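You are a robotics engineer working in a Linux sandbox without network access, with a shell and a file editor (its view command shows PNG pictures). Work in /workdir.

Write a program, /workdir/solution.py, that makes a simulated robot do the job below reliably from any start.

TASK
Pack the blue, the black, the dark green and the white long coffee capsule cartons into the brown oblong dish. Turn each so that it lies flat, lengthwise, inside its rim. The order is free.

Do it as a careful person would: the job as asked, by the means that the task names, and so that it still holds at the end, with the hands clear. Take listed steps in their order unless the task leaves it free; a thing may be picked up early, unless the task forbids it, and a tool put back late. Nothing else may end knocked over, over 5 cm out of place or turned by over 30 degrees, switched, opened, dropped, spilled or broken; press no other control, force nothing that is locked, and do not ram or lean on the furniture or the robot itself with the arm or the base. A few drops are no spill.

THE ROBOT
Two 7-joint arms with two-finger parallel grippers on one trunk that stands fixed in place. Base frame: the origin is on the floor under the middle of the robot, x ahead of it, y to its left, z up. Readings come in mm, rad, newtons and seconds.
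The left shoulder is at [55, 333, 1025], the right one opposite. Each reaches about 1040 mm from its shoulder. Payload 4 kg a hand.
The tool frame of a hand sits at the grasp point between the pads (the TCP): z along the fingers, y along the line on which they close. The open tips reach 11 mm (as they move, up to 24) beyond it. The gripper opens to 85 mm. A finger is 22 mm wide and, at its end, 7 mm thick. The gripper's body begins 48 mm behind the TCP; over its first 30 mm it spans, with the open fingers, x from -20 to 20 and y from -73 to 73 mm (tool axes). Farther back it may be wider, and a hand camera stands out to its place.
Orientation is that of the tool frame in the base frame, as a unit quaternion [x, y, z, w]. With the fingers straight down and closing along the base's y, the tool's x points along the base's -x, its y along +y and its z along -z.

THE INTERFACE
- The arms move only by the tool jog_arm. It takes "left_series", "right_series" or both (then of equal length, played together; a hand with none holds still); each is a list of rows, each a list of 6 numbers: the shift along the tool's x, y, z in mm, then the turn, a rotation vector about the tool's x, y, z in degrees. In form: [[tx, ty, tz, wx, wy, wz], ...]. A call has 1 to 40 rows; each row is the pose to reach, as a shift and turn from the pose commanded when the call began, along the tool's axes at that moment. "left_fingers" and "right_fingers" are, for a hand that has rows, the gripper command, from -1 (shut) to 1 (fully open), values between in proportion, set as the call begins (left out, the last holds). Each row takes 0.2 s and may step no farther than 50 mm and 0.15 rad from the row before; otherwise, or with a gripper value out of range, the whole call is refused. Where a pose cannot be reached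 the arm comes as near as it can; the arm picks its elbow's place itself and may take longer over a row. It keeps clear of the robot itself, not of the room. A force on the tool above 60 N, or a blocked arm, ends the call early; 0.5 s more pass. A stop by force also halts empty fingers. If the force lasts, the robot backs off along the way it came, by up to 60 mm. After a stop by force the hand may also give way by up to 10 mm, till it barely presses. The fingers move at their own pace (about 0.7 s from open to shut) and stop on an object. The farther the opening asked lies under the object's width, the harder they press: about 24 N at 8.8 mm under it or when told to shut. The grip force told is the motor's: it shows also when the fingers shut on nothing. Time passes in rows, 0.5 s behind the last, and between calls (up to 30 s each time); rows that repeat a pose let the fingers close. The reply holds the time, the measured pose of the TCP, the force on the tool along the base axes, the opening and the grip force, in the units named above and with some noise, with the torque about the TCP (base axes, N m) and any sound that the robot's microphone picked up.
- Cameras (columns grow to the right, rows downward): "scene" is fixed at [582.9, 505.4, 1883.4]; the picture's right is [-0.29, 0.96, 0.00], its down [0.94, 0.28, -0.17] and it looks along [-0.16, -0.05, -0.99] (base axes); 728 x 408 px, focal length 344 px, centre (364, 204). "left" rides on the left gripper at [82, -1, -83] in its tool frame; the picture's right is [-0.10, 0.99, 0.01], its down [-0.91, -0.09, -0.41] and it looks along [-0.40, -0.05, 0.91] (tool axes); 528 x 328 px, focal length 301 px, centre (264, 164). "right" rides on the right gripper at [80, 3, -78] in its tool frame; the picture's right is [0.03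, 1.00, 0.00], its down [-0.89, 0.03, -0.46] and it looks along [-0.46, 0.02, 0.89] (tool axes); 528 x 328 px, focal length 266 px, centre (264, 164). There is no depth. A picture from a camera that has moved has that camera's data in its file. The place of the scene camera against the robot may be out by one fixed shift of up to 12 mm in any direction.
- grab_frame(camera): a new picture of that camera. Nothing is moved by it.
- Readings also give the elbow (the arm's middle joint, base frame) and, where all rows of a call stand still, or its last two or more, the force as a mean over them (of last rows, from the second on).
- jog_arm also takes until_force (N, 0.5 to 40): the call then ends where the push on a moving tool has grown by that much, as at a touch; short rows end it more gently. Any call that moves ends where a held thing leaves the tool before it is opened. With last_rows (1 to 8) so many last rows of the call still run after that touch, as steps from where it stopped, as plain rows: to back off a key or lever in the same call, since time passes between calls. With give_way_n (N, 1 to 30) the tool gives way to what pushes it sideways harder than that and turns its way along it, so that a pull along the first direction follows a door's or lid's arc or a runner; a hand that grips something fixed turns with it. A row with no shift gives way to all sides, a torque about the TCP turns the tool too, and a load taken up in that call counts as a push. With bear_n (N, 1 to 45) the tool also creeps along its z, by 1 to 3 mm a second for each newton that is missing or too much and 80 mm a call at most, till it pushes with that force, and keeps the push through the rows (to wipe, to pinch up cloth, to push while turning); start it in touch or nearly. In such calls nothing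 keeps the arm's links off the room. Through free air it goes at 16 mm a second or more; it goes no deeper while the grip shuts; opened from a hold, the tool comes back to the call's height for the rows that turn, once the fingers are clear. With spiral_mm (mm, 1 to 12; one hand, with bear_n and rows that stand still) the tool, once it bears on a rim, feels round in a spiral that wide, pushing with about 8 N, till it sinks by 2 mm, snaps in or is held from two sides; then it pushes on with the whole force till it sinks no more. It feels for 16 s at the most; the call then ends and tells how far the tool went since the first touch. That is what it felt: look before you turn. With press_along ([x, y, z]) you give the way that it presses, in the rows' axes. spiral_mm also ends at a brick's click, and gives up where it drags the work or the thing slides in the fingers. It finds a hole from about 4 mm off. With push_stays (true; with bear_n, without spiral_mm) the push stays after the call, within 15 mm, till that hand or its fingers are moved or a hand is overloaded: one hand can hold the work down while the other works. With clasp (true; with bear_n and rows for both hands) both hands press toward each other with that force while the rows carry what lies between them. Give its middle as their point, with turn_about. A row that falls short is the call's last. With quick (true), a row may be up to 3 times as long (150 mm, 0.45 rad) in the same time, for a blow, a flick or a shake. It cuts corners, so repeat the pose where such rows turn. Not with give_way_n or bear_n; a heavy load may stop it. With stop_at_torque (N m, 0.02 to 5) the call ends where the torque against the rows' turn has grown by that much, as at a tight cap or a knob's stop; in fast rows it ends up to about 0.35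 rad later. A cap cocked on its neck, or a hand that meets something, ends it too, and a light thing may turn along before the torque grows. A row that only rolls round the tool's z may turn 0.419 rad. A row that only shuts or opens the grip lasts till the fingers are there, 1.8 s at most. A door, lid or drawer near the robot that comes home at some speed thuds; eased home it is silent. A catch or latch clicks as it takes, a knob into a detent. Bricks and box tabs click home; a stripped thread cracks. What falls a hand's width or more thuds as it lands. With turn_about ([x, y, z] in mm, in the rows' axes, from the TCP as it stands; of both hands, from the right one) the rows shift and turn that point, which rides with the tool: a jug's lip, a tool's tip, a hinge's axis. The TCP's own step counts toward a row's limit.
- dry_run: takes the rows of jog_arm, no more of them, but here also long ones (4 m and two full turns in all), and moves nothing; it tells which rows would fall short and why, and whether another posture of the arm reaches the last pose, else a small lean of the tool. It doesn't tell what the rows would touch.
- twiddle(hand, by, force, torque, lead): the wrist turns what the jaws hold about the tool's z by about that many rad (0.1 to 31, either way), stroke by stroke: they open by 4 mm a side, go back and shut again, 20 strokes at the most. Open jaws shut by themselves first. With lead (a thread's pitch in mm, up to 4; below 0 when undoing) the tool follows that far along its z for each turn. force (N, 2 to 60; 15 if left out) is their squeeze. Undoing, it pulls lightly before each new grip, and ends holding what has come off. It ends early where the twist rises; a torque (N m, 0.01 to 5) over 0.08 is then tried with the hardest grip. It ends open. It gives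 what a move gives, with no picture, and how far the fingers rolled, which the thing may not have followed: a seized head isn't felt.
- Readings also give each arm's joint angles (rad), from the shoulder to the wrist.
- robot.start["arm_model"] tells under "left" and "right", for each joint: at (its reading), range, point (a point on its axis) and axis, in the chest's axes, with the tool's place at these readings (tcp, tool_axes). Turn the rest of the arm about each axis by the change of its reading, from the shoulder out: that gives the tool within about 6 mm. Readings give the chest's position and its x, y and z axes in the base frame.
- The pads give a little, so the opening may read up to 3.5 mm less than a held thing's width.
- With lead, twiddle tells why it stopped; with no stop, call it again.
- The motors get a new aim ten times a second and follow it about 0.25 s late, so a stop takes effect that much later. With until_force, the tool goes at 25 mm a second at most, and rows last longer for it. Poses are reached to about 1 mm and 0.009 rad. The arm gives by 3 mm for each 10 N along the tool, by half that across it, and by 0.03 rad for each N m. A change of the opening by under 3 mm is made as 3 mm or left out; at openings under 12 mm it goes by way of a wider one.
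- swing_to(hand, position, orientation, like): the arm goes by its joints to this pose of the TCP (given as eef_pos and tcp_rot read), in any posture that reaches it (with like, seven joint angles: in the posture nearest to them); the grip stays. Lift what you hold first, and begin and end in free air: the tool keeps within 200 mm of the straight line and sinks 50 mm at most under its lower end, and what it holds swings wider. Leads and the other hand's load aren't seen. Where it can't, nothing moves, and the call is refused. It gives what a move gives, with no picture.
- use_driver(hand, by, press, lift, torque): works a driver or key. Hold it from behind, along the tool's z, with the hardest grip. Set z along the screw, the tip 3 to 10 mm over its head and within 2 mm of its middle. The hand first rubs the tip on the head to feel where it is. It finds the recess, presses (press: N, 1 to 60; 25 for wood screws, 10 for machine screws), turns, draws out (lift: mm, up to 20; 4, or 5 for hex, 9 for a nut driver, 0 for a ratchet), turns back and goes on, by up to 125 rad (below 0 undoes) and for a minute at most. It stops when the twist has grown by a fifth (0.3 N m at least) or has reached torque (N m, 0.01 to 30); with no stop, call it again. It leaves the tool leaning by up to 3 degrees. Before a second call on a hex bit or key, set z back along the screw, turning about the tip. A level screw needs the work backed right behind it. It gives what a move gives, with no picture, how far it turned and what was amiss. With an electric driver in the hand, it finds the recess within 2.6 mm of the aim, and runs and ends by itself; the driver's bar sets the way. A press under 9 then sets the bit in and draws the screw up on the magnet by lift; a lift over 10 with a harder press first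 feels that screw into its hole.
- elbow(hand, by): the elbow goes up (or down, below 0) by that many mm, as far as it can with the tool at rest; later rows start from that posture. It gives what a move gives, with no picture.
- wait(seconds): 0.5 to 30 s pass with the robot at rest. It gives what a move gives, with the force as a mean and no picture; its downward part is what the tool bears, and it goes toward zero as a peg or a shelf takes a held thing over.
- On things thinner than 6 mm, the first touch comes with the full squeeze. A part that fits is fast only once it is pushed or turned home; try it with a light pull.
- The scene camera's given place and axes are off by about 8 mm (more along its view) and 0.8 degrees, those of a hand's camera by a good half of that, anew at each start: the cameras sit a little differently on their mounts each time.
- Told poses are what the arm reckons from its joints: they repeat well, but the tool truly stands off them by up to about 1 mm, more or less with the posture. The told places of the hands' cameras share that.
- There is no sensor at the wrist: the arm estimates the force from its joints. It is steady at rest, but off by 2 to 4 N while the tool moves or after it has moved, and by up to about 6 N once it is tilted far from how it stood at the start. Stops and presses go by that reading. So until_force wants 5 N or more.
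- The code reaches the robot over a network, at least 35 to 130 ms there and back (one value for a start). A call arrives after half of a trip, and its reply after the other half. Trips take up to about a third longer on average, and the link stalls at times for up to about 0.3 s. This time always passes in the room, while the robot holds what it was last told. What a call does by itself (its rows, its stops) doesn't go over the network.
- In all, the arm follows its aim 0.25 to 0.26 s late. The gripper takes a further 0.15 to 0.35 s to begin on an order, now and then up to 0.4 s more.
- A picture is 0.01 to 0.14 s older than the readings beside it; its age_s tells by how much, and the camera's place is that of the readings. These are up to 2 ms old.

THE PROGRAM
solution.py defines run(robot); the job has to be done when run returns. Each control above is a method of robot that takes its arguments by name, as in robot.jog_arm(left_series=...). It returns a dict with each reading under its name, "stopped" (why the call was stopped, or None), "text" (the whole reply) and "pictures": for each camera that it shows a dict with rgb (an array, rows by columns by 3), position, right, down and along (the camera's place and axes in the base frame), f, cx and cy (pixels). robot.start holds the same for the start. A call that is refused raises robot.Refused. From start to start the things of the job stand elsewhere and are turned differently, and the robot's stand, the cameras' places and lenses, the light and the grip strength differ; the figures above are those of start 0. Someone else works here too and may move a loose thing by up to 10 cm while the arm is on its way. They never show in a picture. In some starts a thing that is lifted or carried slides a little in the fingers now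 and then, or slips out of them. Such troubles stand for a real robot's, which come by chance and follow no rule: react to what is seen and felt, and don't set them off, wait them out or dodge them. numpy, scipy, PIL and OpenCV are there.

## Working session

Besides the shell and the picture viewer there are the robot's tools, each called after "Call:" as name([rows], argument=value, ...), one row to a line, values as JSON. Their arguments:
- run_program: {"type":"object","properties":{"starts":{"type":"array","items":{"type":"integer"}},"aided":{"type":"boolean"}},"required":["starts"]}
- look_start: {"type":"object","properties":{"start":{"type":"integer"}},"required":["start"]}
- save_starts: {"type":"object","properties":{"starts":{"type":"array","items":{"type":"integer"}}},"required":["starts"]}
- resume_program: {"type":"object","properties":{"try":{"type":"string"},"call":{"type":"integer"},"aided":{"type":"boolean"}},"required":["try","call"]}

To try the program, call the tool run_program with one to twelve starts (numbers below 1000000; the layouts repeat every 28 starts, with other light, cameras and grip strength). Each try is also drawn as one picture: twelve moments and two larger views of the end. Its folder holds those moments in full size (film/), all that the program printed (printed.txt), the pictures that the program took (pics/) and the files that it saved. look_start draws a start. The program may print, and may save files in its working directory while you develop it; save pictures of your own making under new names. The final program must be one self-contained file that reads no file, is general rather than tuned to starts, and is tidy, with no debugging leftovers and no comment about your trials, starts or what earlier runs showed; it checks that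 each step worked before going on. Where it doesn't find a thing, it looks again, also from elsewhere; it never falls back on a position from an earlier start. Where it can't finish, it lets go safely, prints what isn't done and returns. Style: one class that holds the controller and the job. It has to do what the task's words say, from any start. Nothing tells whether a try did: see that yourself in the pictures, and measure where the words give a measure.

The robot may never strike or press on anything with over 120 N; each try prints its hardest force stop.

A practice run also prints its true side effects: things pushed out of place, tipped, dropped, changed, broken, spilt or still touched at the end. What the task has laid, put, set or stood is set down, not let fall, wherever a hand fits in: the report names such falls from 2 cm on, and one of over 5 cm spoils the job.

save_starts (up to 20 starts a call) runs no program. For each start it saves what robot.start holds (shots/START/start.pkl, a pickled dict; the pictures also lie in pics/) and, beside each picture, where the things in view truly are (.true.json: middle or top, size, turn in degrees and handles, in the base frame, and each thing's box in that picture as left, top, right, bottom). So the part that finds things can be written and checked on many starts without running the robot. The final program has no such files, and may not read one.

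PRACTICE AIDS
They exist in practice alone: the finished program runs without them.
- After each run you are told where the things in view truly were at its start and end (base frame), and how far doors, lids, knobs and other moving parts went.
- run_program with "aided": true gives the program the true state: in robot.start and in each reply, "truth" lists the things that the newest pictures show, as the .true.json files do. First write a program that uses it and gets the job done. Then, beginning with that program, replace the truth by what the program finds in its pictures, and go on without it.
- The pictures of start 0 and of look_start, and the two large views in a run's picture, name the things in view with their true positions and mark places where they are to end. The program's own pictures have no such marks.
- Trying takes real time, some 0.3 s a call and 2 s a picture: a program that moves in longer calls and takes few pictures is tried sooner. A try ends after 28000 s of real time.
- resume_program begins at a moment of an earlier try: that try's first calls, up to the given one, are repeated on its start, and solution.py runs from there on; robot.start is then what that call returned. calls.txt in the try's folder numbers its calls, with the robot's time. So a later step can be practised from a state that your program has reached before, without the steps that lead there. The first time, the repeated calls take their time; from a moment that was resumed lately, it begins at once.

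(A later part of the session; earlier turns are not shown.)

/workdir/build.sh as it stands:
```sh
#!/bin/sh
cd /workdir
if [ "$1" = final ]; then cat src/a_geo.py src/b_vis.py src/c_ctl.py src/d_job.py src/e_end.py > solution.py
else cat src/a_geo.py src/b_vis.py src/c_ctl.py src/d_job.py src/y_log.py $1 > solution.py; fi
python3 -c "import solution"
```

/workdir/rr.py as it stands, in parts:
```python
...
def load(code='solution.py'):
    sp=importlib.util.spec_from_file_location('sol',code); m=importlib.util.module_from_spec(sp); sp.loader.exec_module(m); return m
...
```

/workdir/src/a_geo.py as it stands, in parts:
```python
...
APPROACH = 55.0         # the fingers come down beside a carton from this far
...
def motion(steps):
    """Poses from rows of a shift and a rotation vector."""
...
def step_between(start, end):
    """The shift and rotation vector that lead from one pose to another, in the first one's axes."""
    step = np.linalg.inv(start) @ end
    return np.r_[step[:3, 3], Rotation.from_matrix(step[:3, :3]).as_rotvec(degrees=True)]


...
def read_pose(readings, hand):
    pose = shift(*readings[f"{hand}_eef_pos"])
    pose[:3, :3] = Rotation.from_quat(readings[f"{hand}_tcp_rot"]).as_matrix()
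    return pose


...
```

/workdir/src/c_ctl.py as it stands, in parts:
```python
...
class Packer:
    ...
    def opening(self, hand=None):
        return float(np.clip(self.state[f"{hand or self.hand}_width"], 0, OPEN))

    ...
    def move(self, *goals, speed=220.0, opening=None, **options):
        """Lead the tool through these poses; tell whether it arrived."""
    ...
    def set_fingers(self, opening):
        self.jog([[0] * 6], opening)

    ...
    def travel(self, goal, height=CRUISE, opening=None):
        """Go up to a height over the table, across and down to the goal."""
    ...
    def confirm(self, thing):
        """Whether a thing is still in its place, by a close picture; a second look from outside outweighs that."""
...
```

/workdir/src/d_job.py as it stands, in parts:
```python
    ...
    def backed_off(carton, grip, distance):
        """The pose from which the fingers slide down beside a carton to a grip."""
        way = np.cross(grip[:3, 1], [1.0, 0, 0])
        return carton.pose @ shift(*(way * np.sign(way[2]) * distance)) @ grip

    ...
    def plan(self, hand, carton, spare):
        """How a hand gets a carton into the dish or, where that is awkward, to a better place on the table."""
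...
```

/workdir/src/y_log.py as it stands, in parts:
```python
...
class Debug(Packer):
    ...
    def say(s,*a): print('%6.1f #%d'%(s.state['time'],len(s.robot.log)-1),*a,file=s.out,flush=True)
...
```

```bash
cd /workdir && cat > t12.py <<'EOF'
import pickle,sys,glob,numpy as np
np.set_printoptions(precision=1,suppress=True,linewidth=200)
for p in sys.argv[1:]:
    L=pickle.load(open(p+'/log.pkl','rb')); o=p[-12:]+' '
    for i,(n,kw,re) in enumerate(L):
        if n!='jog_arm': continue
        h='left' if 'left_series' in kw else 'right'
        if 20<re[h+'_width']<45 and re[h+'_grasp_force']>3: o+=('| #%d '%i if h+'_fingers' in kw else '')+'%.1f:%.0f '%(re[h+'_width'],re[h+'_grasp_force'])
        for l in re['text'].split('\n'):
            if 'sound' in l or 'hear' in l or 'micro' in l: o+=' <%d %s> '%(i,l)
    print(o)
EOF
python3 t12.py runs/010_start* runs/009_start*
```

```text
010_start116 | #20 33.3:18 33.3:18 33.3:18 33.3:18 | #39 34.6:22 34.6:21 34.6:21 34.6:21 | #67 33.9:20 33.9:20 33.9:20 33.9:21 | #96 34.6:22 34.6:21 34.6:22 33.9:22 
010_start120 | #31 35.2:24 35.2:23 35.2:24 35.2:24 | #50 34.8:23 35.2:18 35.2:19 35.2:18 | #78 35.2:24 35.2:24 35.2:23 35.2:24 | #106 37.6:25 37.6:24 36.4:28 34.1:21 
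010_start121 | #34 35.3:16 | #48 35.3:16 35.3:17 35.3:16 35.3:16 | #67 35.6:15 | #81 35.3:16 35.3:16  <83 heard: thud> | #96 35.3:16 35.3:16 35.3:16 35.3:16 | #124 35.3:16 35.3:16 35.3:16 35.3:16 | #152 36.0:20 36.0:20 36.0:20 35.3:18 
010_start122 | #20 33.5:21 33.5:21  <22 heard: thud> | #35 35.1:24 35.1:24 35.1:24 34.8:24 | #54 34.8:23 34.8:23 34.8:23 34.8:23 | #93 34.3:22 34.3:22 34.3:22 34.3:22 | #132 33.5:20 33.5:20 33.5:20 33.5:20 
010_start124 | #20 35.2:17 35.2:17 35.2:16 35.2:17 | #39 35.2:16 35.2:17 35.2:17 35.2:17 | #67 35.2:19 35.2:18 35.2:19 35.2:18 | #95 35.2:16 35.2:16 35.2:17 34.8:16 
010_start125 | #20 35.3:18 35.3:18 35.3:18 35.3:18 | #39 35.3:18 35.3:18 35.3:18 35.3:18 | #75 35.7:16 35.7:16 35.3:16 35.3:17 | #103 35.3:18 35.3:18 35.3:18 35.3:18 
010_start126 | #20 32.3:19 32.3:19 32.3:20 32.3:19 | #39 33.2:24 33.2:24 33.2:25 33.2:24 | #67 33.7:24 33.7:24 33.7:24 33.7:24 | #95 32.8:26 33.2:21 32.8:21 32.8:21 
010_start128 | #21 32.8:20 32.8:21 32.8:21 32.8:20 | #40 32.8:23 32.8:24 32.8:23 32.8:23 | #68 32.8:21 32.8:21 32.8:22 32.8:21 | #219 33.7:23 | #233 33.1:24 33.1:24 33.1:24 33.1:24 
010_start130 | #21 34.3:28 34.3:24 34.3:24 34.3:24 | #40 34.8:30 34.8:30 34.8:30 34.8:31 | #76 34.0:27 34.0:23 34.0:23 34.0:23 | #104 33.2:30 33.2:22 33.2:21 33.2:22 
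010_start131 | #20 33.7:37 33.7:28 33.7:28 33.7:27 | #39 33.7:26 33.7:27 33.7:27 33.7:27 | #79 31.8:22  <79 heard: crack> 31.8:23 31.8:22 31.8:23 | #107 33.3:34 33.3:26 33.3:25 33.3:26 
010_start132 | #20 34.5:16 34.0:18 34.0:18 34.0:19 | #39 35.2:24 35.2:24 35.2:24 35.2:23 | #67 34.5:17 34.5:17 34.5:17 34.5:17 | #111 37.3:29 35.2:24 35.2:24 34.7:24 35.2:19 | #130 35.2:24 35.2:19 35.2:18 35.2:19 
010_start134 | #21 34.8:24 34.8:24 34.8:24 34.8:24 | #40 32.8:19 32.8:19 32.8:19 32.8:18 | #68 34.5:23 34.5:23 34.5:23 34.5:23 | #96 38.0:26 36.8:29 36.8:29 36.5:27 
/009_start20 | #20 34.6:23 34.6:22 34.6:22 34.6:22 | #40 35.3:23 35.3:23 35.3:23 35.3:23 | #69 35.3:23 35.3:23 35.3:23 35.3:23 
s/009_start5 | #20 34.7:21 34.7:22 34.7:22 34.7:22 | #39 34.7:22 34.7:22 34.7:22 34.7:22 | #83 34.7:23 35.4:16 34.7:23 34.7:23 | #125 34.7:22 34.7:22 34.7:22 34.7:22 
```

```bash
cd /workdir && python3 - <<'EOF'
import pickle,numpy as np
L=pickle.load(open('runs/010_start131/log.pkl','rb'))
for i in (18,20,21,37,39,75,77,79,80,81,105,107):
    n,kw,re=L[i]; print(i,{k:v for k,v in kw.items() if 'series' not in k},re['time'],re['right_eef_pos'],re['right_force'],re['right_width'],re['right_grasp_force'])
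print(L[79][2]['text']); print([k for k in L[79][2]])
for i in (76,78,82): print([x for x in L[i][2]['truth'] if 'coffee' in x['name']])
EOF
grep -n -i "crack\|broken" -r runs/010_start131/*.txt | head; ls runs/010_start131
```

```text
18 {'until_force': 8} 42.3 [235.4, -928.3, 788.1] [-0.4, 2.0, 1.0] 54.4 0.1
20 {'right_fingers': -0.3294117647058824} 44.8 [234.9, -928.9, 789.1] [-0.2, 2.3, 0.4] 33.7 36.6
21 {} 46.1 [235.3, -928.0, 843.4] [0.5, 0.3, -1.8] 33.7 27.9
37 {'until_force': 8} 83.3 [77.1, -659.5, 788.7] [-0.8, 1.7, 0.7] 54.4 0.1
39 {'right_fingers': -0.3294117647058824} 85.8 [77.2, -659.7, 789.2] [-0.5, 1.1, 1.4] 33.7 26.3
75 {'right_fingers': 0.26309649746735997} 166.8 [708.2, -344.0, 843.3] [-0.6, 1.6, 1.9] 54.0 0.1
77 {'until_force': 8} 169.9 [708.6, -344.1, 788.1] [-0.1, -0.2, 1.9] 54.0 0.1
79 {'right_fingers': -0.3294117647058824} 173.1 [708.5, -344.4, 788.7] [-0.9, 0.7, 5.7] 31.8 22.2
80 {} 174.4 [708.4, -344.6, 843.7] [0.6, 1.2, -3.3] 31.8 22.6
81 {} 178.8 [615.1, -674.0, 862.0] [0.2, -0.4, -1.2] 31.8 22.0
105 {'until_force': 8} 230.2 [478.0, -322.3, 787.6] [-0.2, 0.7, 0.8] 54.4 0.0
107 {'right_fingers': -0.3294117647058824} 232.3 [477.8, -322.4, 788.4] [-0.1, 0.9, 2.1] 33.3 34.2
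time: 173.1
left_eef_pos: [368.2, 473.4, 1130.1]
left_tcp_rot: [-0.595, 0.803, -0.001, 0.001]
left_force: [-0.1, -0.5, -0.8]
left_mean force: [-0.01, -0.52, -0.93]
left_wrist_torque: [0.05, -0.08, 0.06]
left_width: 85.1
left_grasp_force: 0.1
left_joint angles: [0.113, 0.052, 0.599, 1.543, -0.031, 1.553, 2.349]
left_elbow: [86.0, 334.0, 1444.8]
right_eef_pos: [708.5, -344.4, 788.7]
right_tcp_rot: [-0.259, 0.966, 0.0, 0.0]
right_force: [-0.9, 0.7, 5.7]
right_mean force: [-0.52, -0.08, 2.04]
right_wrist_torque: [-0.1, -0.13, -0.02]
right_width: 31.8
right_grasp_force: 22.2
right_joint angles: [0.206, 1.094, 0.59, 0.983, -0.559, 1.203, -2.304]
right_elbow: [429.1, -259.8, 1214.0]
right joints allow a turn about the tool's z of: [0.873, -5.934]
chest position: [-0.1, -0.0, 1024.6]
chest axes: [[1.0, 0.0, 0.0], [0.0, 1.0, 0.0], [0.0, 0.0, 1.0]]
heard: crack
['stopped', 'text', 'time', 'left_eef_pos', 'left_tcp_rot', 'left_force', 'left_mean force', 'left_wrist_torque', 'left_width', 'left_grasp_force', 'left_joint angles', 'left_elbow', 'right_eef_pos', 'right_tcp_rot', 'right_force', 'right_mean force', 'right_wrist_torque', 'right_width', 'right_grasp_force', 'right_joint angles', 'right_elbow', "right joints allow a turn about the tool's z of", 'chest position', 'chest axes', 'heard', 'truth', 'pictures']
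[{'name': 'coffee capsule box', 'centre': [709.0, -343.0, 768.0], 'size': [36.0, 260.0, 36.0], 'yaw': 120.0, 'tilt': 0, 'foot_top_z': [750.0, 786.0]}, {'name': 'coffee capsule box', 'centre': [670.0, -692.0, 774.0], 'size': [36.0, 260.0, 36.0], 'yaw': -18.0, 'tilt': 0, 'foot_top_z': [756.0, 792.0]}, {'name': 'coffee capsule box', 'centre': [703.0, -704.0, 774.0], 'size': [36.0, 260.0, 36.0], 'yaw': 162.0, 'tilt': 0, 'foot_top_z': [756.0, 792.0]}, {'name': 'coffee capsule box', 'centre': [479.0, -321.0, 768.0], 'size': [36.0, 260.0, 36.0], 'yaw': 127.0, 'tilt': 0, 'foot_top_z': [750.0, 786.0]}]
[{'name': 'coffee capsule box', 'centre': [709.0, -343.0, 768.0], 'size': [36.0, 260.0, 36.0], 'yaw': 120.0, 'tilt': 0, 'foot_top_z': [750.0, 786.0]}, {'name': 'coffee capsule box', 'centre': [670.0, -692.0, 774.0], 'size': [36.0, 260.0, 36.0], 'yaw': -18.0, 'tilt': 0, 'foot_top_z': [756.0, 792.0]}, {'name': 'coffee capsule box', 'centre': [703.0, -704.0, 774.0], 'size': [36.0, 260.0, 36.0], 'yaw': 162.0, 'tilt': 0, 'foot_top_z': [756.0, 792.0]}, {'name': 'coffee capsule box', 'centre': [479.0, -321.0, 768.0], 'size': [36.0, 260.0, 36.0], 'yaw': 127.0, 'tilt': 0, 'foot_top_z': [750.0, 786.0]}]
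[{'name': 'coffee capsule box', 'centre': [616.0, -673.0, 841.0], 'size': [36.0, 260.0, 36.0], 'yaw': 162.0, 'tilt': 0, 'foot_top_z': [823.0, 860.0]}, {'name': 'coffee capsule box', 'centre': [670.0, -692.0, 774.0], 'size': [36.0, 260.0, 36.0], 'yaw': -18.0, 'tilt': 0, 'foot_top_z': [756.0, 792.0]}, {'name': 'coffee capsule box', 'centre': [703.0, -704.0, 774.0], 'size': [36.0, 260.0, 36.0], 'yaw': 162.0, 'tilt': 0, 'foot_top_z': [756.0, 792.0]}, {'name': 'coffee capsule box', 'centre': [479.0, -321.0, 768.0], 'size': [36.0, 260.0, 36.0], 'yaw': 127.0, 'tilt': 0, 'foot_top_z': [750.0, 786.0]}]
calls.txt
debug.txt
film
film.png
log.pkl
pics
printed.txt
solution.py
states.pkl
```

```bash
cd /workdir && cat > src/x_grip.py <<'EOF'
class Debug(Debug):
    def pick(s,plan):
        above=s.backed_off(plan.carton,plan.grip,APPROACH)
        s.travel(above,opening=plan.opening)
        if not s.confirm(plan.carton): raise RuntimeError('moved')
        s.move(plan.pose,until_force=8)
        for target in (36,35,34,33,32,31,30,28.5):
            for wide in (41,54):
                o='%.1f from %d: '%(target,wide)
                for k in range(5):
                    s.set_fingers(wide+k*.3); s.set_fingers(target)
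                    o+='%.1f:%.0f%s '%(s.opening(),s.state[s.hand+'_grasp_force'],s.state.get('heard') or '')
                s.say('G',o)
        s.set_fingers(54); s.move(above); raise SystemError
    def run(s):
        try: super().run()
        except SystemError: pass
EOF
./build.sh src/x_grip.py
```

```text
(no output)
```

Call:
run_program(starts=[131,130,124,126], aided=true)

```text
start 131: the program ran to its end; ended at 260 s after 180 calls; force stops 0; side effects: none; picture: runs/011_start131/film.png
truly, at the start (base frame, mm): coffee capsule box middle [709.0, -343.0, 768.0], turned 120.0 degrees; gratin dish top [626.0, -676.0, 756.0], turned 162.0 degrees; coffee capsule box middle [77.0, -659.0, 768.0], turned -44.0 degrees; coffee capsule box middle [236.0, -928.0, 768.0], turned 87.0 degrees; coffee capsule box middle [552.0, -341.0, 768.0], turned 128.0 degrees; gratin dish middle [626.0, -676.0, 777.0], turned 162.0 degrees
truly, at the end (base frame, mm): coffee capsule box middle [709.0, -343.0, 768.0], turned 120.0 degrees; gratin dish top [626.0, -676.0, 756.0], turned 162.0 degrees; coffee capsule box middle [77.0, -659.0, 768.0], turned -44.0 degrees; coffee capsule box middle [236.0, -929.0, 768.0], turned 86.0 degrees; coffee capsule box middle [552.0, -341.0, 768.0], turned 128.0 degrees; wine glass middle [400.0, -1086.0, 817.0], turned -4.0 degrees; water carafe middle [82.0, -1123.0, 845.0], turned 40.0 degrees

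start 130: the program ran to its end; ended at 259 s after 180 calls; force stops 0; side effects: none; picture: runs/011_start130/film.png
truly, at the start (base frame, mm): coffee capsule box middle [748.0, 250.0, 784.0], turned -120.0 degrees; gratin dish top [515.0, 451.0, 772.0], turned 136.0 degrees; coffee capsule box middle [372.0, 681.0, 784.0], turned 32.0 degrees; coffee capsule box middle [701.0, 46.0, 784.0], turned 36.0 degrees; coffee capsule box middle [102.0, 611.0, 784.0], turned -83.0 degrees; gratin dish middle [515.0, 451.0, 793.0], turned 136.0 degrees
truly, at the end (base frame, mm): coffee capsule box middle [748.0, 250.0, 784.0], turned -120.0 degrees; gratin dish top [515.0, 451.0, 772.0], turned 136.0 degrees; coffee capsule box middle [372.0, 682.0, 784.0], turned 32.0 degrees; coffee capsule box middle [701.0, 46.0, 784.0], turned 36.0 degrees; coffee capsule box middle [102.0, 611.0, 784.0], turned -83.0 degrees; candlestick middle [263.0, 922.0, 836.0], turned 150.0 degrees; gratin dish middle [515.0, 451.0, 793.0], turned 136.0 degrees

start 124: the program ran to its end; ended at 255 s after 181 calls; force stops 0; side effects: none; picture: runs/011_start124/film.png
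truly, at the start (base frame, mm): coffee capsule box middle [189.0, 635.0, 774.0], turned -148.0 degrees; gratin dish top [504.0, 549.0, 762.0], turned 133.0 degrees; coffee capsule box middle [666.0, 252.0, 774.0], turned -111.0 degrees; coffee capsule box middle [482.0, 921.0, 774.0], turned -77.0 degrees; coffee capsule box middle [834.0, 150.0, 774.0], turned -58.0 degrees; candlestick middle [303.0, 976.0, 826.0], turned 98.0 degrees; clementine middle [77.0, 1114.0, 795.0], turned 150.0 degrees; fruit bowl middle [78.0, 1117.0, 792.0], turned 150.0 degrees; wine glass middle [280.0, 1147.0, 823.0], turned 95.0 degrees
truly, at the end (base frame, mm): coffee capsule box middle [189.0, 635.0, 774.0], turned -148.0 degrees; gratin dish top [504.0, 549.0, 762.0], turned 133.0 degrees; coffee capsule box middle [666.0, 252.0, 774.0], turned -111.0 degrees; coffee capsule box middle [482.0, 921.0, 774.0], turned -77.0 degrees; coffee capsule box middle [834.0, 150.0, 774.0], turned -58.0 degrees; gratin dish middle [504.0, 549.0, 783.0], turned 133.0 degrees; candlestick middle [303.0, 976.0, 826.0], turned 98.0 degrees

start 126: the program ran to its end; ended at 273 s after 180 calls; force stops 0; side effects: none; picture: runs/011_start126/film.png
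truly, at the start (base frame, mm): coffee capsule box middle [266.0, 486.0, 782.0], turned -145.0 degrees; gratin dish top [662.0, 453.0, 770.0], turned -72.0 degrees; coffee capsule box middle [347.0, 623.0, 782.0], turned 74.0 degrees; coffee capsule box middle [652.0, 31.0, 782.0], turned -144.0 degrees; coffee capsule box middle [859.0, 156.0, 782.0], turned -164.0 degrees; gratin dish middle [662.0, 453.0, 792.0], turned -72.0 degrees; candlestick middle [369.0, 864.0, 834.0], turned 81.0 degrees; table fork middle [618.0, 924.0, 767.0], turned 98.0 degrees
truly, at the end (base frame, mm): coffee capsule box middle [266.0, 486.0, 782.0], turned -145.0 degrees; gratin dish top [662.0, 453.0, 770.0], turned -72.0 degrees; coffee capsule box middle [347.0, 623.0, 782.0], turned 74.0 degrees; coffee capsule box middle [653.0, 29.0, 782.0], turned -144.0 degrees; coffee capsule box middle [859.0, 156.0, 782.0], turned -164.0 degrees; gratin dish middle [662.0, 453.0, 792.0], turned -72.0 degrees
```

```bash
cd /workdir && for d in runs/011_*; do echo $d; grep " G " $d/debug.txt; done
```

```text
runs/011_start124
  60.8 #29 G 36.0 from 41: 36.4:0 36.4:0 36.4:0 36.4:0 36.4:0 
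  73.0 #39 G 36.0 from 54: 36.4:0 36.4:0 36.4:0 36.4:0 36.4:0 
  84.3 #49 G 35.0 from 41: 36.0:1 36.0:2 36.0:3 36.0:2 36.0:2 
  96.6 #59 G 35.0 from 54: 36.0:3 36.0:2 36.0:2 36.0:3 36.0:2 
 110.0 #69 G 34.0 from 41: 35.6:4 35.6:3 35.6:4 35.6:4 35.6:4 
 123.7 #79 G 34.0 from 54: 35.6:5 35.6:3 35.6:3 35.6:9 35.6:4 
 135.0 #89 G 33.0 from 41: 35.6:5 35.6:5 35.6:5 35.6:6 35.6:5 
 146.8 #99 G 33.0 from 54: 35.6:5 35.6:5 35.6:6 35.6:6 35.6:6 
 158.2 #109 G 32.0 from 41: 35.2:10 35.6:8 35.2:10 35.6:8 35.2:10 
 171.3 #119 G 32.0 from 54: 35.6:9 35.2:10 35.6:8 35.2:10 35.6:9 
 182.9 #129 G 31.0 from 41: 35.2:14 35.2:12 35.2:13 35.2:11 35.2:13 
 195.8 #139 G 31.0 from 54: 35.2:11 35.2:13 35.2:11 35.2:13 35.2:11 
 207.8 #149 G 30.0 from 41: 35.2:16 35.2:16 35.2:16 35.2:14 35.2:16 
 221.7 #159 G 30.0 from 54: 35.2:14 35.2:16 35.2:14 35.2:16 35.2:14 
 237.5 #169 G 28.5 from 41: 35.2:16 35.2:16 35.2:16 35.2:19 35.2:17 
 253.2 #179 G 28.5 from 54: 35.2:19 35.2:17 35.2:17 35.2:17 35.2:17 
runs/011_start126
  69.0 #28 G 36.0 from 41: 36.3:0 36.3:0 36.3:0 36.3:0 36.3:0 
  81.5 #38 G 36.0 from 54: 36.3:0 36.3:0 36.3:0 36.3:0 36.3:0 
  93.1 #48 G 35.0 from 41: 36.1:2 35.6:4 36.1:1 35.6:3 36.1:1 
 105.9 #58 G 35.0 from 54: 35.6:3 36.1:1 35.6:3 36.1:1 35.6:4 
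 119.6 #68 G 34.0 from 41: 35.6:7 35.6:6 35.6:6 35.6:6 35.2:16 
 132.8 #78 G 34.0 from 54: 35.6:7 35.6:5 35.6:5 35.2:17 35.6:7 
 144.2 #88 G 33.0 from 41: 35.2:12 35.6:9 35.6:9 35.2:12 35.6:9 
 157.1 #98 G 33.0 from 54: 35.2:12 35.6:10 35.6:9 35.6:9 35.6:8 
 169.7 #108 G 32.0 from 41: 35.2:16 35.2:16 35.2:17 35.2:16 35.2:16 
 184.8 #118 G 32.0 from 54: 35.2:17 35.2:16 35.2:16 35.2:16 35.2:16 
 197.2 #128 G 31.0 from 41: 34.8:20 34.8:21 34.8:20 34.8:20 34.8:21 
 212.8 #138 G 31.0 from 54: 34.8:21 34.8:20 34.8:20 34.8:20 34.8:21 
 226.3 #148 G 30.0 from 41: 34.1:21 34.1:21 34.1:20 34.1:20 34.1:20 
 240.6 #158 G 30.0 from 54: 34.1:20 34.1:20 34.1:20 34.1:20 34.1:20 
 254.1 #168 G 28.5 from 41: 32.8:21 32.8:21 32.8:20 32.8:21 32.8:21 
 270.2 #178 G 28.5 from 54: 32.8:21 32.8:21 32.8:21 32.8:21 32.8:21 
runs/011_start130
  57.0 #28 G 36.0 from 41: 36.5:0 36.5:0 36.5:0 36.5:0 36.5:0 
  69.3 #38 G 36.0 from 54: 36.5:0 36.5:0 36.5:0 36.5:0 36.5:0 
  80.2 #48 G 35.0 from 41: 35.9:2 35.6:3 35.6:4 35.9:1 35.6:3 
  92.0 #58 G 35.0 from 54: 35.6:3 35.9:1 35.6:3 35.6:4 35.9:0 
 104.4 #68 G 34.0 from 41: 35.6:6 35.6:8 35.6:5 35.1:16 35.6:6 
 119.7 #78 G 34.0 from 54: 35.6:8 35.6:5 35.6:8 35.6:8 35.6:7 
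 130.7 #88 G 33.0 from 41: 35.6:10 35.6:11 35.6:11 35.6:10 35.6:11 
 145.0 #98 G 33.0 from 54: 35.6:11 35.6:12 35.6:11 35.6:12 35.6:11 
 156.9 #108 G 32.0 from 41: 35.1:15 35.1:16 35.1:15 35.1:15 35.1:15 
 170.6 #118 G 32.0 from 54: 35.1:15 35.1:15 35.1:15 35.1:15 35.1:15 
 184.0 #128 G 31.0 from 41: 35.1:19 35.1:20 35.1:21 35.1:21 35.1:21 
 196.6 #138 G 31.0 from 54: 35.1:21 35.1:21 35.1:20 35.1:20 35.1:21 
 212.0 #148 G 30.0 from 41: 35.1:22 34.8:23 34.8:23 34.8:22 34.8:23 
 227.3 #158 G 30.0 from 54: 34.8:22 34.8:23 34.8:23 34.8:22 34.8:23 
 241.1 #168 G 28.5 from 41: 34.3:29 34.0:29 34.0:24 34.0:23 34.0:23 
 256.6 #178 G 28.5 from 54: 34.0:23 34.0:23 34.0:23 34.0:23 34.0:23 
runs/011_start131
  53.5 #28 G 36.0 from 41: 36.3:0 36.3:0 36.3:0 36.3:0 36.3:0 
  65.4 #38 G 36.0 from 54: 36.3:0 35.9:0 35.9:0 35.9:0 35.9:0 
  76.4 #48 G 35.0 from 41: 35.9:2 35.5:4 35.9:1 35.9:3 35.9:0 
  89.3 #58 G 35.0 from 54: 35.9:3 35.9:1 35.9:3 35.9:1 35.9:3 
 100.7 #68 G 34.0 from 41: 35.5:7 35.5:10 35.5:11 35.1:17 35.5:7 
 114.6 #78 G 34.0 from 54: 35.5:9 35.5:9 35.5:10 35.5:11 35.5:11 
 126.8 #88 G 33.0 from 41: 35.5:15 35.5:13 35.5:14 35.5:12 35.5:14 
 140.2 #98 G 33.0 from 54: 35.5:12 35.5:12 35.1:15 35.5:12 35.1:14 
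 152.6 #108 G 32.0 from 41: 35.1:20 35.1:19 35.1:20 35.1:19 35.1:20 
 166.9 #118 G 32.0 from 54: 35.1:21 35.1:18 35.1:20 35.1:21 35.1:22 
 180.4 #128 G 31.0 from 41: 35.1:26 35.1:27 35.1:27 35.1:27 35.1:26 
 194.3 #138 G 31.0 from 54: 35.1:27 35.1:26 35.1:26 35.1:26 35.1:26 
 209.6 #148 G 30.0 from 41: 34.4:26 34.4:26 34.4:26 34.4:26 34.4:26 
 225.1 #158 G 30.0 from 54: 34.4:26 34.4:26 34.4:27 34.4:26 34.4:27 
 241.4 #168 G 28.5 from 41: 33.7:27 33.7:27 33.7:26 33.7:27 33.7:27 
 257.7 #178 G 28.5 from 54: 33.7:26 33.7:27 33.7:27 33.7:26 33.7:27 
```

```bash
cd /workdir && python3 - <<'EOF'
import pickle,numpy as np
np.set_printoptions(precision=2,suppress=True,linewidth=200)
L=pickle.load(open('runs/010_start128/log.pkl','rb'))
print(L[0][2]['arm_model']['left']['range'],L[0][2]['arm_model']['right']['range'])
print(np.array(L[0][2]['arm_model']['left']['point']),np.array(L[0][2]['arm_model']['left']['axis']),L[0][2]['left_joint angles'])
for i,(n,kw,re) in enumerate(L):
    if n=='jog_arm' and (78<i<122 or 206<i<222): print(i,re['left_eef_pos'],np.array(re['left_joint angles']),re['left_elbow'],[l[52:170] for l in re['text'].split('\n') if 'reach' in l])
L=pickle.load(open('runs/010_start132/log.pkl','rb'))
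for i in (111,112,113,114,115):
    n,kw,re=L[i]; print(i,np.array(kw['left_series'])[[0,-1]],re['left_eef_pos'],re['left_force'],np.array(re['left_joint angles']),re['stopped'],re['text'].split('\n')[-2:])
EOF
```

```text
[[-3.05433, 3.05433], [-2.19911, 2.19911], [-3.05433, 3.05433], [0.03491, 2.53073], [-3.05433, 3.05433], [-2.04204, 2.04204], [-3.05433, 3.05433]] [[-3.05433, 3.05433], [-2.19911, 2.19911], [-3.05433, 3.05433], [0.03491, 2.53073], [-3.05433, 3.05433], [-2.04204, 2.04204], [-3.05433, 3.05433]]
[[  60.   330.  -128.4]
 [  59.9  335.4    0. ]
 [ 171.4  343.   178.4]
 [ 286.7  339.8  354.4]
 [ 434.9  480.8  313.8]
 [ 508.4  554.5  294.3]
 [ 508.7  554.5  126.8]] [[ 0.    0.   -1.  ]
 [-0.01  1.    0.  ]
 [ 0.53  0.01  0.85]
 [-0.61  0.7   0.37]
 [ 0.69  0.7  -0.18]
 [-0.71  0.7  -0.  ]
 [ 0.    0.   -1.  ]] [-0.012, 0.559, 0.784, 1.354, -0.391, 1.386, -2.353]
79 [422.5, 402.5, 852.7] [ 2.44 -0.49  2.53  2.06  0.43  0.72 -2.49] [220.0, 443.8, 1396.9] []
81 [424.0, 401.8, 803.0] [ 2.52 -0.59  2.64  2.1   0.52  0.57 -2.57] [259.0, 450.9, 1376.2] []
82 [447.1, 424.1, 803.0] [ 2.48 -0.63  2.63  2.01  0.52  0.62 -2.52] [265.1, 467.0, 1366.0] []
83 [444.2, 421.4, 853.1] [ 2.41 -0.53  2.53  1.98  0.44  0.75 -2.45] [228.0, 457.1, 1389.0] []
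84 [427.8, 448.8, 1108.2] [ 2.17 -0.21  2.39  1.48  0.14  1.51 -2.13] [120.0, 389.1, 1437.0] []
86 [465.8, 367.4, 1101.6] [ 2.63 -0.38  2.27  1.4   0.55  1.68 -2.18] [198.9, 389.0, 1418.1] []
88 [624.2, 163.2, 1045.6] [ 3.06 -1.01  1.59  1.06  1.38  1.93 -2.01] [412.0, 347.0, 1255.0] [' can: row 10 (row 10: joint 1 at its end (1 is at the shoulder); short by 32.0 mm and 0.105 rad)']
89 [481.7, 373.0, 1103.1] [ 2.48 -0.59  1.8   1.35  0.79  1.86 -1.86] [250.0, 462.0, 1376.9] []
91 [428.0, 450.0, 1108.0] [ 1.85 -0.38  1.79  1.49  0.37  1.56 -2.4 ] [113.9, 469.0, 1417.9] []
93 [678.0, 155.4, 1030.1] [ 2.98 -0.81  2.15  1.    0.73  1.4  -2.98] [361.1, 363.0, 1317.1] []
95 [678.8, 128.5, 1028.0] [ 3.06 -1.05  1.6   0.96  1.38  1.74 -2.53] [422.0, 349.1, 1239.0] [' can: row 9 (row 9: joint 1 at its end (1 is at the shoulder); short by 4.0 mm and 0.07 rad)']
96 [428.8, 449.7, 1110.8] [ 1.84 -0.57  1.5   1.48  0.58  1.68 -2.63] [130.1, 540.9, 1382.0] []
98 [480.7, 372.6, 1102.5] [ 2.48 -0.61  1.77  1.35  0.81  1.88 -1.88] [254.1, 465.0, 1373.1] []
100 [629.2, 166.6, 1046.9] [ 3.06 -1.    1.6   1.03  1.38  1.93 -1.86] [412.0, 345.8, 1255.9] [' can: row 8 (row 8: joint 1 at its end (1 is at the shoulder); short by 18.0 mm and 0.035 rad)']
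101 [384.7, 345.0, 1022.6] [ 2.27 -0.68  1.14  2.18  1.04  1.7  -1.74] [233.0, 523.1, 1356.0] []
103 [406.0, 440.7, 1045.6] [ 1.84 -0.99  0.95  1.92  1.    1.76 -1.65] [161.0, 665.1, 1258.8] []
105 [701.6, 173.1, 1033.9] [ 2.93 -1.07  1.57  0.89  1.27  1.68 -1.5 ] [420.2, 395.1, 1234.0] []
107 [682.7, 131.1, 1027.6] [ 3.06 -1.04  1.63  0.94  1.36  1.73 -2.15] [421.0, 346.2, 1241.0] [' can: row 7 (row 7: joint 1 at its end (1 is at the shoulder); short by 7.0 mm and 0.07 rad)']
108 [481.8, 374.0, 1103.0] [ 2.46 -0.62  1.75  1.35  0.82  1.88 -1.89] [255.0, 470.1, 1371.0] []
110 [428.6, 449.6, 1107.8] [ 1.85 -0.42  1.73  1.49  0.41  1.58 -2.45] [117.0, 485.0, 1412.0] []
112 [740.6, 236.3, 1022.0] [ 2.81 -1.17  1.53  0.62  1.06  1.67 -0.1 ] [427.0, 443.9, 1196.0] []
114 [717.7, 150.3, 1039.6] [ 3.02 -1.06  1.65  0.76  1.25  1.67  0.12] [421.9, 360.9, 1237.8] []
116 [714.4, 153.9, 1022.6] [ 3.06 -1.09  1.67  0.68  1.24  1.73  0.15] [429.0, 348.1, 1226.0] [' can: row 2 (row 2: joint 1 at its end (1 is at the shoulder); short by 21.0 mm and 0.105 rad)']
117 [492.3, 422.2, 1108.2] [ 2.14 -0.76  1.46  1.32  0.79  1.82  0.31] [223.9, 565.0, 1333.1] []
119 [452.5, 444.2, 992.2] [ 1.99 -0.56  1.86  1.72  0.56  1.29 -1.03] [160.9, 523.9, 1384.8] []
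121 [646.0, 143.7, 1023.7] [ 3.06 -1.01  1.67  1.09  1.36  1.79 -1.78] [411.9, 346.0, 1254.9] [' can: row 11 (row 11: joint 1 at its end (1 is at the shoulder); short by 21.0 mm and 0.017 rad)']
207 [496.0, 441.3, 1109.1] [ 2.13 -0.79  1.45  1.29  0.82  1.85 -0.17] [225.0, 572.9, 1325.9] []
209 [406.3, 440.4, 1045.6] [ 1.48 -0.53  1.25  1.92  0.65  1.25 -1.18] [52.0, 538.0, 1391.0] []
211 [669.2, 92.3, 1086.9] [ 0.73  0.81  0.65  0.65 -0.13  1.57 -1.12] [292.0, 130.0, 1314.0] []
213 [679.3, 165.3, 1030.5] [ 0.58  0.72  0.72  1.01 -0.51  1.34 -1.8 ] [298.0, 183.1, 1339.0] []
215 [749.0, 133.7, 853.1] [ 0.43  1.23  0.73  0.44 -0.62  1.54 -2.55] [423.1, 169.0, 1163.0] []
217 [752.1, 137.6, 798.8] [ 0.44  1.28  0.71  0.51 -0.63  1.43 -2.53] [427.9, 164.0, 1143.0] []
219 [752.7, 137.3, 800.4] [ 0.43  1.28  0.71  0.49 -0.63  1.45 -2.53] [429.9, 165.9, 1141.2] []
220 [748.4, 133.5, 852.3] [ 0.43  1.22  0.72  0.44 -0.61  1.53 -2.56] [423.0, 168.9, 1163.7] []
221 [425.0, 431.0, 1108.3] [ 0.55  0.21  1.04  1.51 -0.18  1.52 -2.39] [145.2, 288.0, 1435.1] []
111 [[0. 0. 0. 0. 0. 0.]
 [0. 0. 0. 0. 0. 0.]] [841.5, 607.3, 799.0] [0.6, -0.6, 5.4] [-0.24  1.33  0.11  0.38  0.13  1.08 -1.35] None ['chest position: [-0.0, -0.1, 1024.6]', 'chest axes: [[1.0, 0.0, 0.0001], [0.0, 1.0, 0.0001], [-0.0001, -0.0001, 1.0]]']
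112 [[  2.8   -0.38  -8.83   0.01   0.01  -0.04]
 [ 15.2   -2.08 -47.89   0.06   0.06  -0.24]] [826.7, 605.4, 841.3] [1.7, -2.7, -0.4] [-0.25  1.21  0.1   0.51  0.12  1.07 -1.33] None ['chest position: [0.2, -0.0, 1024.6]', 'chest axes: [[1.0, 0.0, -0.0001], [0.0, 1.0, 0.0], [0.0001, 0.0, 1.0]]']
113 [[   5.6     3.38  -21.17    0.     -0.      0.  ]
 [ 204.61 -199.26  -31.15    1.96   -5.27   44.36]] [615.6, 801.4, 875.6] [0.4, 0.4, -0.1] [-0.74  0.93 -0.13  0.99  0.19  0.91 -0.21] None ['chest position: [0.1, -0.0, 1024.6]', 'chest axes: [[1.0, 0.0, 0.0], [0.0, 1.0, 0.0], [0.0, 0.0, 1.0]]']
114 [[   7.14   -0.15  -21.28   -0.     -0.     -0.  ]
 [-162.79 -467.98  -42.59  -16.87   -0.38   50.04]] [162.3, 1007.7, 868.9] [-0.9, -0.2, -0.1] [-1.68  1.16 -0.5   0.58  0.15  1.46  1.57] None ['chest position: [0.1, -0.0, 1024.6]', 'chest axes: [[1.0, 0.0, 0.0], [0.0, 1.0, 0.0], [0.0, 0.0, 1.0]]']
115 [[ -6.36   0.41  20.28   0.06   0.08  -0.03]
 [-22.61   1.44  72.04   0.23   0.29  -0.09]] [162.7, 1005.5, 798.4] [-0.7, 1.2, 2.0] [-1.7   1.22 -0.49  0.69  0.15  1.3   1.59] stopped in row 3 (left hand): the force on the tool changed by as much as was asked; the commanded pose now lies on the row's line, as far along as the tool got ['chest axes: [[1.0, 0.0, 0.0], [0.0, 1.0, 0.0], [0.0, 0.0, 1.0]]', "stopped in row 3 (left hand): the force on the tool changed by as much as was asked; the commanded pose now lies on the row's line, as far along as the tool got"]
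```

```bash
cd /workdir && cat > t13.py <<'EOF'
import pickle,sys,numpy as np
np.set_printoptions(precision=2,suppress=True,linewidth=200)
for p in sys.argv[1:]:
    L=pickle.load(open(p+'/log.pkl','rb'))
    for i,(n,kw,re) in enumerate(L):
        if n!='jog_arm': continue
        h='left' if 'left_series' in kw else 'right'
        ls=[l for l in re['text'].split('\n') if ':' not in l[:25] and not l.startswith(('left joints allow','right joints allow','stopped in'))]
        if ls: print(p[-8:],i,len(kw[h+'_series']),re[h+'_eef_pos'],np.array(re[h+'_joint angles']),[l.replace('hand out of reach, approached as far as the arm can','')[:200] for l in ls])
EOF
python3 t13.py $(ls -d runs/010_* runs/009_start5 | grep -v 128)
```

```text
(no output)
```

```bash
cd /workdir && cat > t14.py <<'EOF'
from rr import *
import glob
m=load(); np.set_printoptions(precision=2)
L=pickle.load(open('runs/010_start128/log.pkl','rb'))
for i,(n,kw,re) in enumerate(L):
    if n=='jog_arm' and i<50 and len(kw.get('left_series',[]))>4: print(i,re['left_eef_pos'],np.array(re['left_joint angles']),re['left_elbow'])
for p in sorted(glob.glob('runs/010_*')+glob.glob('runs/009_*')):
    L=pickle.load(open(p+'/log.pkl','rb')); prev=L[0][2]; o=''; J=[]
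    for i,(n,kw,re) in enumerate(L):
        if n!='jog_arm': continue
        h='left' if 'left_series' in kw else 'right'
        e=m.step_between(m.read_pose(re,h),m.read_pose(prev,h)@m.motion(kw[h+'_series'][-1])); prev=re; J.append(re[h+'_joint angles'])
        if not re['stopped'] and (np.linalg.norm(e[:3])>3 or np.linalg.norm(e[3:])>1.3): o+=' #%d %.1fmm %.1fdeg'%(i,np.linalg.norm(e[:3]),np.linalg.norm(e[3:]))
    print(p,np.min(J,0)[:3],np.max(J,0)[:3],o)
EOF
python3 t14.py
```

```text
3 [467.6, 358.1, 1100.3] [ 0.59  0.33  0.65  1.39  0.11  1.56 -2.33] [180.0, 257.0, 1422.0]
6 [396.9, 348.1, 1019.2] [ 0.73 -0.04  0.31  2.15  0.66  0.99 -1.12] [53.0, 343.9, 1445.0]
8 [414.4, 502.9, 1034.0] [ 1.35 -0.69  1.47  1.81  0.42  1.17  0.87] [13.9, 588.1, 1354.0]
10 [470.2, 423.5, 1047.9] [ 2.05 -0.8   1.46  1.55  0.8   1.67  1.81] [205.9, 589.1, 1322.9]
12 [326.8, 722.4, 1035.7] [ 1.96 -0.51  2.57  1.33  0.52  1.52 -1.27] [152.0, 511.8, 1393.0]
13 [316.0, 747.3, 1033.7] [ 1.94 -0.55  2.59  1.29  0.56  1.53 -1.57] [155.1, 524.9, 1386.0]
15 [240.0, 769.6, 1041.3] [ 1.54 -0.45  2.55  1.38  0.25  1.38 -1.7 ] [71.0, 508.1, 1405.8]
17 [262.8, 775.1, 853.5] [ 1.6  -0.7   2.58  1.65  0.44  0.93 -1.61] [86.1, 595.9, 1350.0]
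23 [506.3, 477.0, 874.1] [ 2.35 -0.64  2.5   1.71  0.45  0.94 -2.34] [248.0, 494.0, 1364.1]
28 [466.0, 366.0, 1102.1] [ 2.64 -0.38  2.27  1.4   0.55  1.68 -2.19] [198.9, 388.1, 1418.1]
30 [428.3, 448.9, 1108.0] [ 2.17 -0.21  2.38  1.49  0.15  1.5  -2.15] [120.1, 389.1, 1437.0]
32 [197.1, 629.3, 1028.4] [ 1.59 -0.21  2.42  1.8   0.41  1.38 -0.15] [77.9, 411.1, 1438.1]
34 [107.3, 642.5, 1042.0] [ 1.14 -0.02  2.62  1.85  0.01  1.26  0.1 ] [73.1, 343.1, 1446.0]
36 [117.6, 625.4, 852.8] [ 1.28 -0.35  2.65  2.26  0.28  0.6  -0.24] [36.9, 469.1, 1422.0]
42 [464.5, 440.0, 872.0] [ 2.16 -0.7   2.1   1.89  0.73  0.99  0.44] [221.0, 543.0, 1350.9]
47 [403.4, 518.7, 1093.1] [ 1.25 -0.45  1.61  1.66  0.11  1.28  0.68] [15.3, 502.0, 1406.1]
49 [493.1, 422.3, 1108.0] [ 2.18 -0.53  1.89  1.31  0.5   1.65  0.59] [189.1, 491.0, 1392.0]
runs/009_start20 [-1.46 -0.21 -0.81] [0.35 1.32 1.02]  #154 4.8mm 0.4deg #272 3.2mm 0.3deg
runs/009_start5 [-1.15  0.05 -1.19] [0.75 1.42 0.5 ]  #115 3.0mm 0.5deg #116 3.3mm 0.3deg
runs/010_start116 [-1.41  0.05 -0.16] [0.6  1.3  0.77] 
runs/010_start120 [-1.48 -0.08 -0.61] [0.52 1.27 0.69]  #108 3.4mm 0.5deg
runs/010_start121 [-1.25 -0.14 -0.22] [1.3  1.26 1.93]  #98 3.0mm 0.5deg
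runs/010_start122 [-1.28 -0.06 -0.74] [0.46 1.29 1.24]  #12 3.4mm 0.5deg
runs/010_start124 [-1.25 -0.05 -0.34] [0.35 1.31 1.41] 
runs/010_start125 [-1.59 -0.05 -0.22] [0.7  1.07 1.02] 
runs/010_start126 [-0.86 -0.19 -0.41] [0.57 1.32 0.9 ]  #96 3.1mm 0.2deg
runs/010_start128 [ 0.02 -1.26  0.2 ] [3.07 1.28 2.75]  #88 90.9mm 15.2deg #95 34.8mm 50.4deg #100 91.5mm 8.8deg #107 49.5mm 32.6deg #116 169.9mm 9.6deg #121 59.0mm 3.0deg #130 169.7mm 4.8deg #137 39.0mm 9.0deg #138 3.4mm 0.5deg #142 18.4mm 6.7deg #151 168.0mm 4.5deg #160 142.6mm 4.3deg #169 141.1mm 5.0deg #178 168.9mm 118.5deg #187 164.9mm 101.5deg #192 58.5mm 3.2deg #197 62.8mm 5.0deg #206 170.2mm 4.5deg
runs/010_start130 [-0.75 -0.9   0.02] [2.15 1.2  2.61]  #87 3.1mm 0.6deg
runs/010_start131 [-1.44 -0.12 -0.24] [0.52 1.27 1.11]  #41 3.1mm 0.3deg
runs/010_start132 [-1.7   0.06 -1.04] [0.1  1.37 0.58]  #43 6.1mm 0.1deg #45 5.7mm 0.4deg #92 7.1mm 0.4deg #93 3.4mm 0.8deg #94 10.0mm 0.9deg #102 3.5mm 0.5deg #111 6.6mm 0.3deg #112 6.0mm 1.0deg #113 6.7mm 1.5deg
runs/010_start134 [-2.36 -0.11 -1.31] [0.74 1.29 0.89]  #88 3.5mm 0.4deg #96 3.5mm 0.0deg
```

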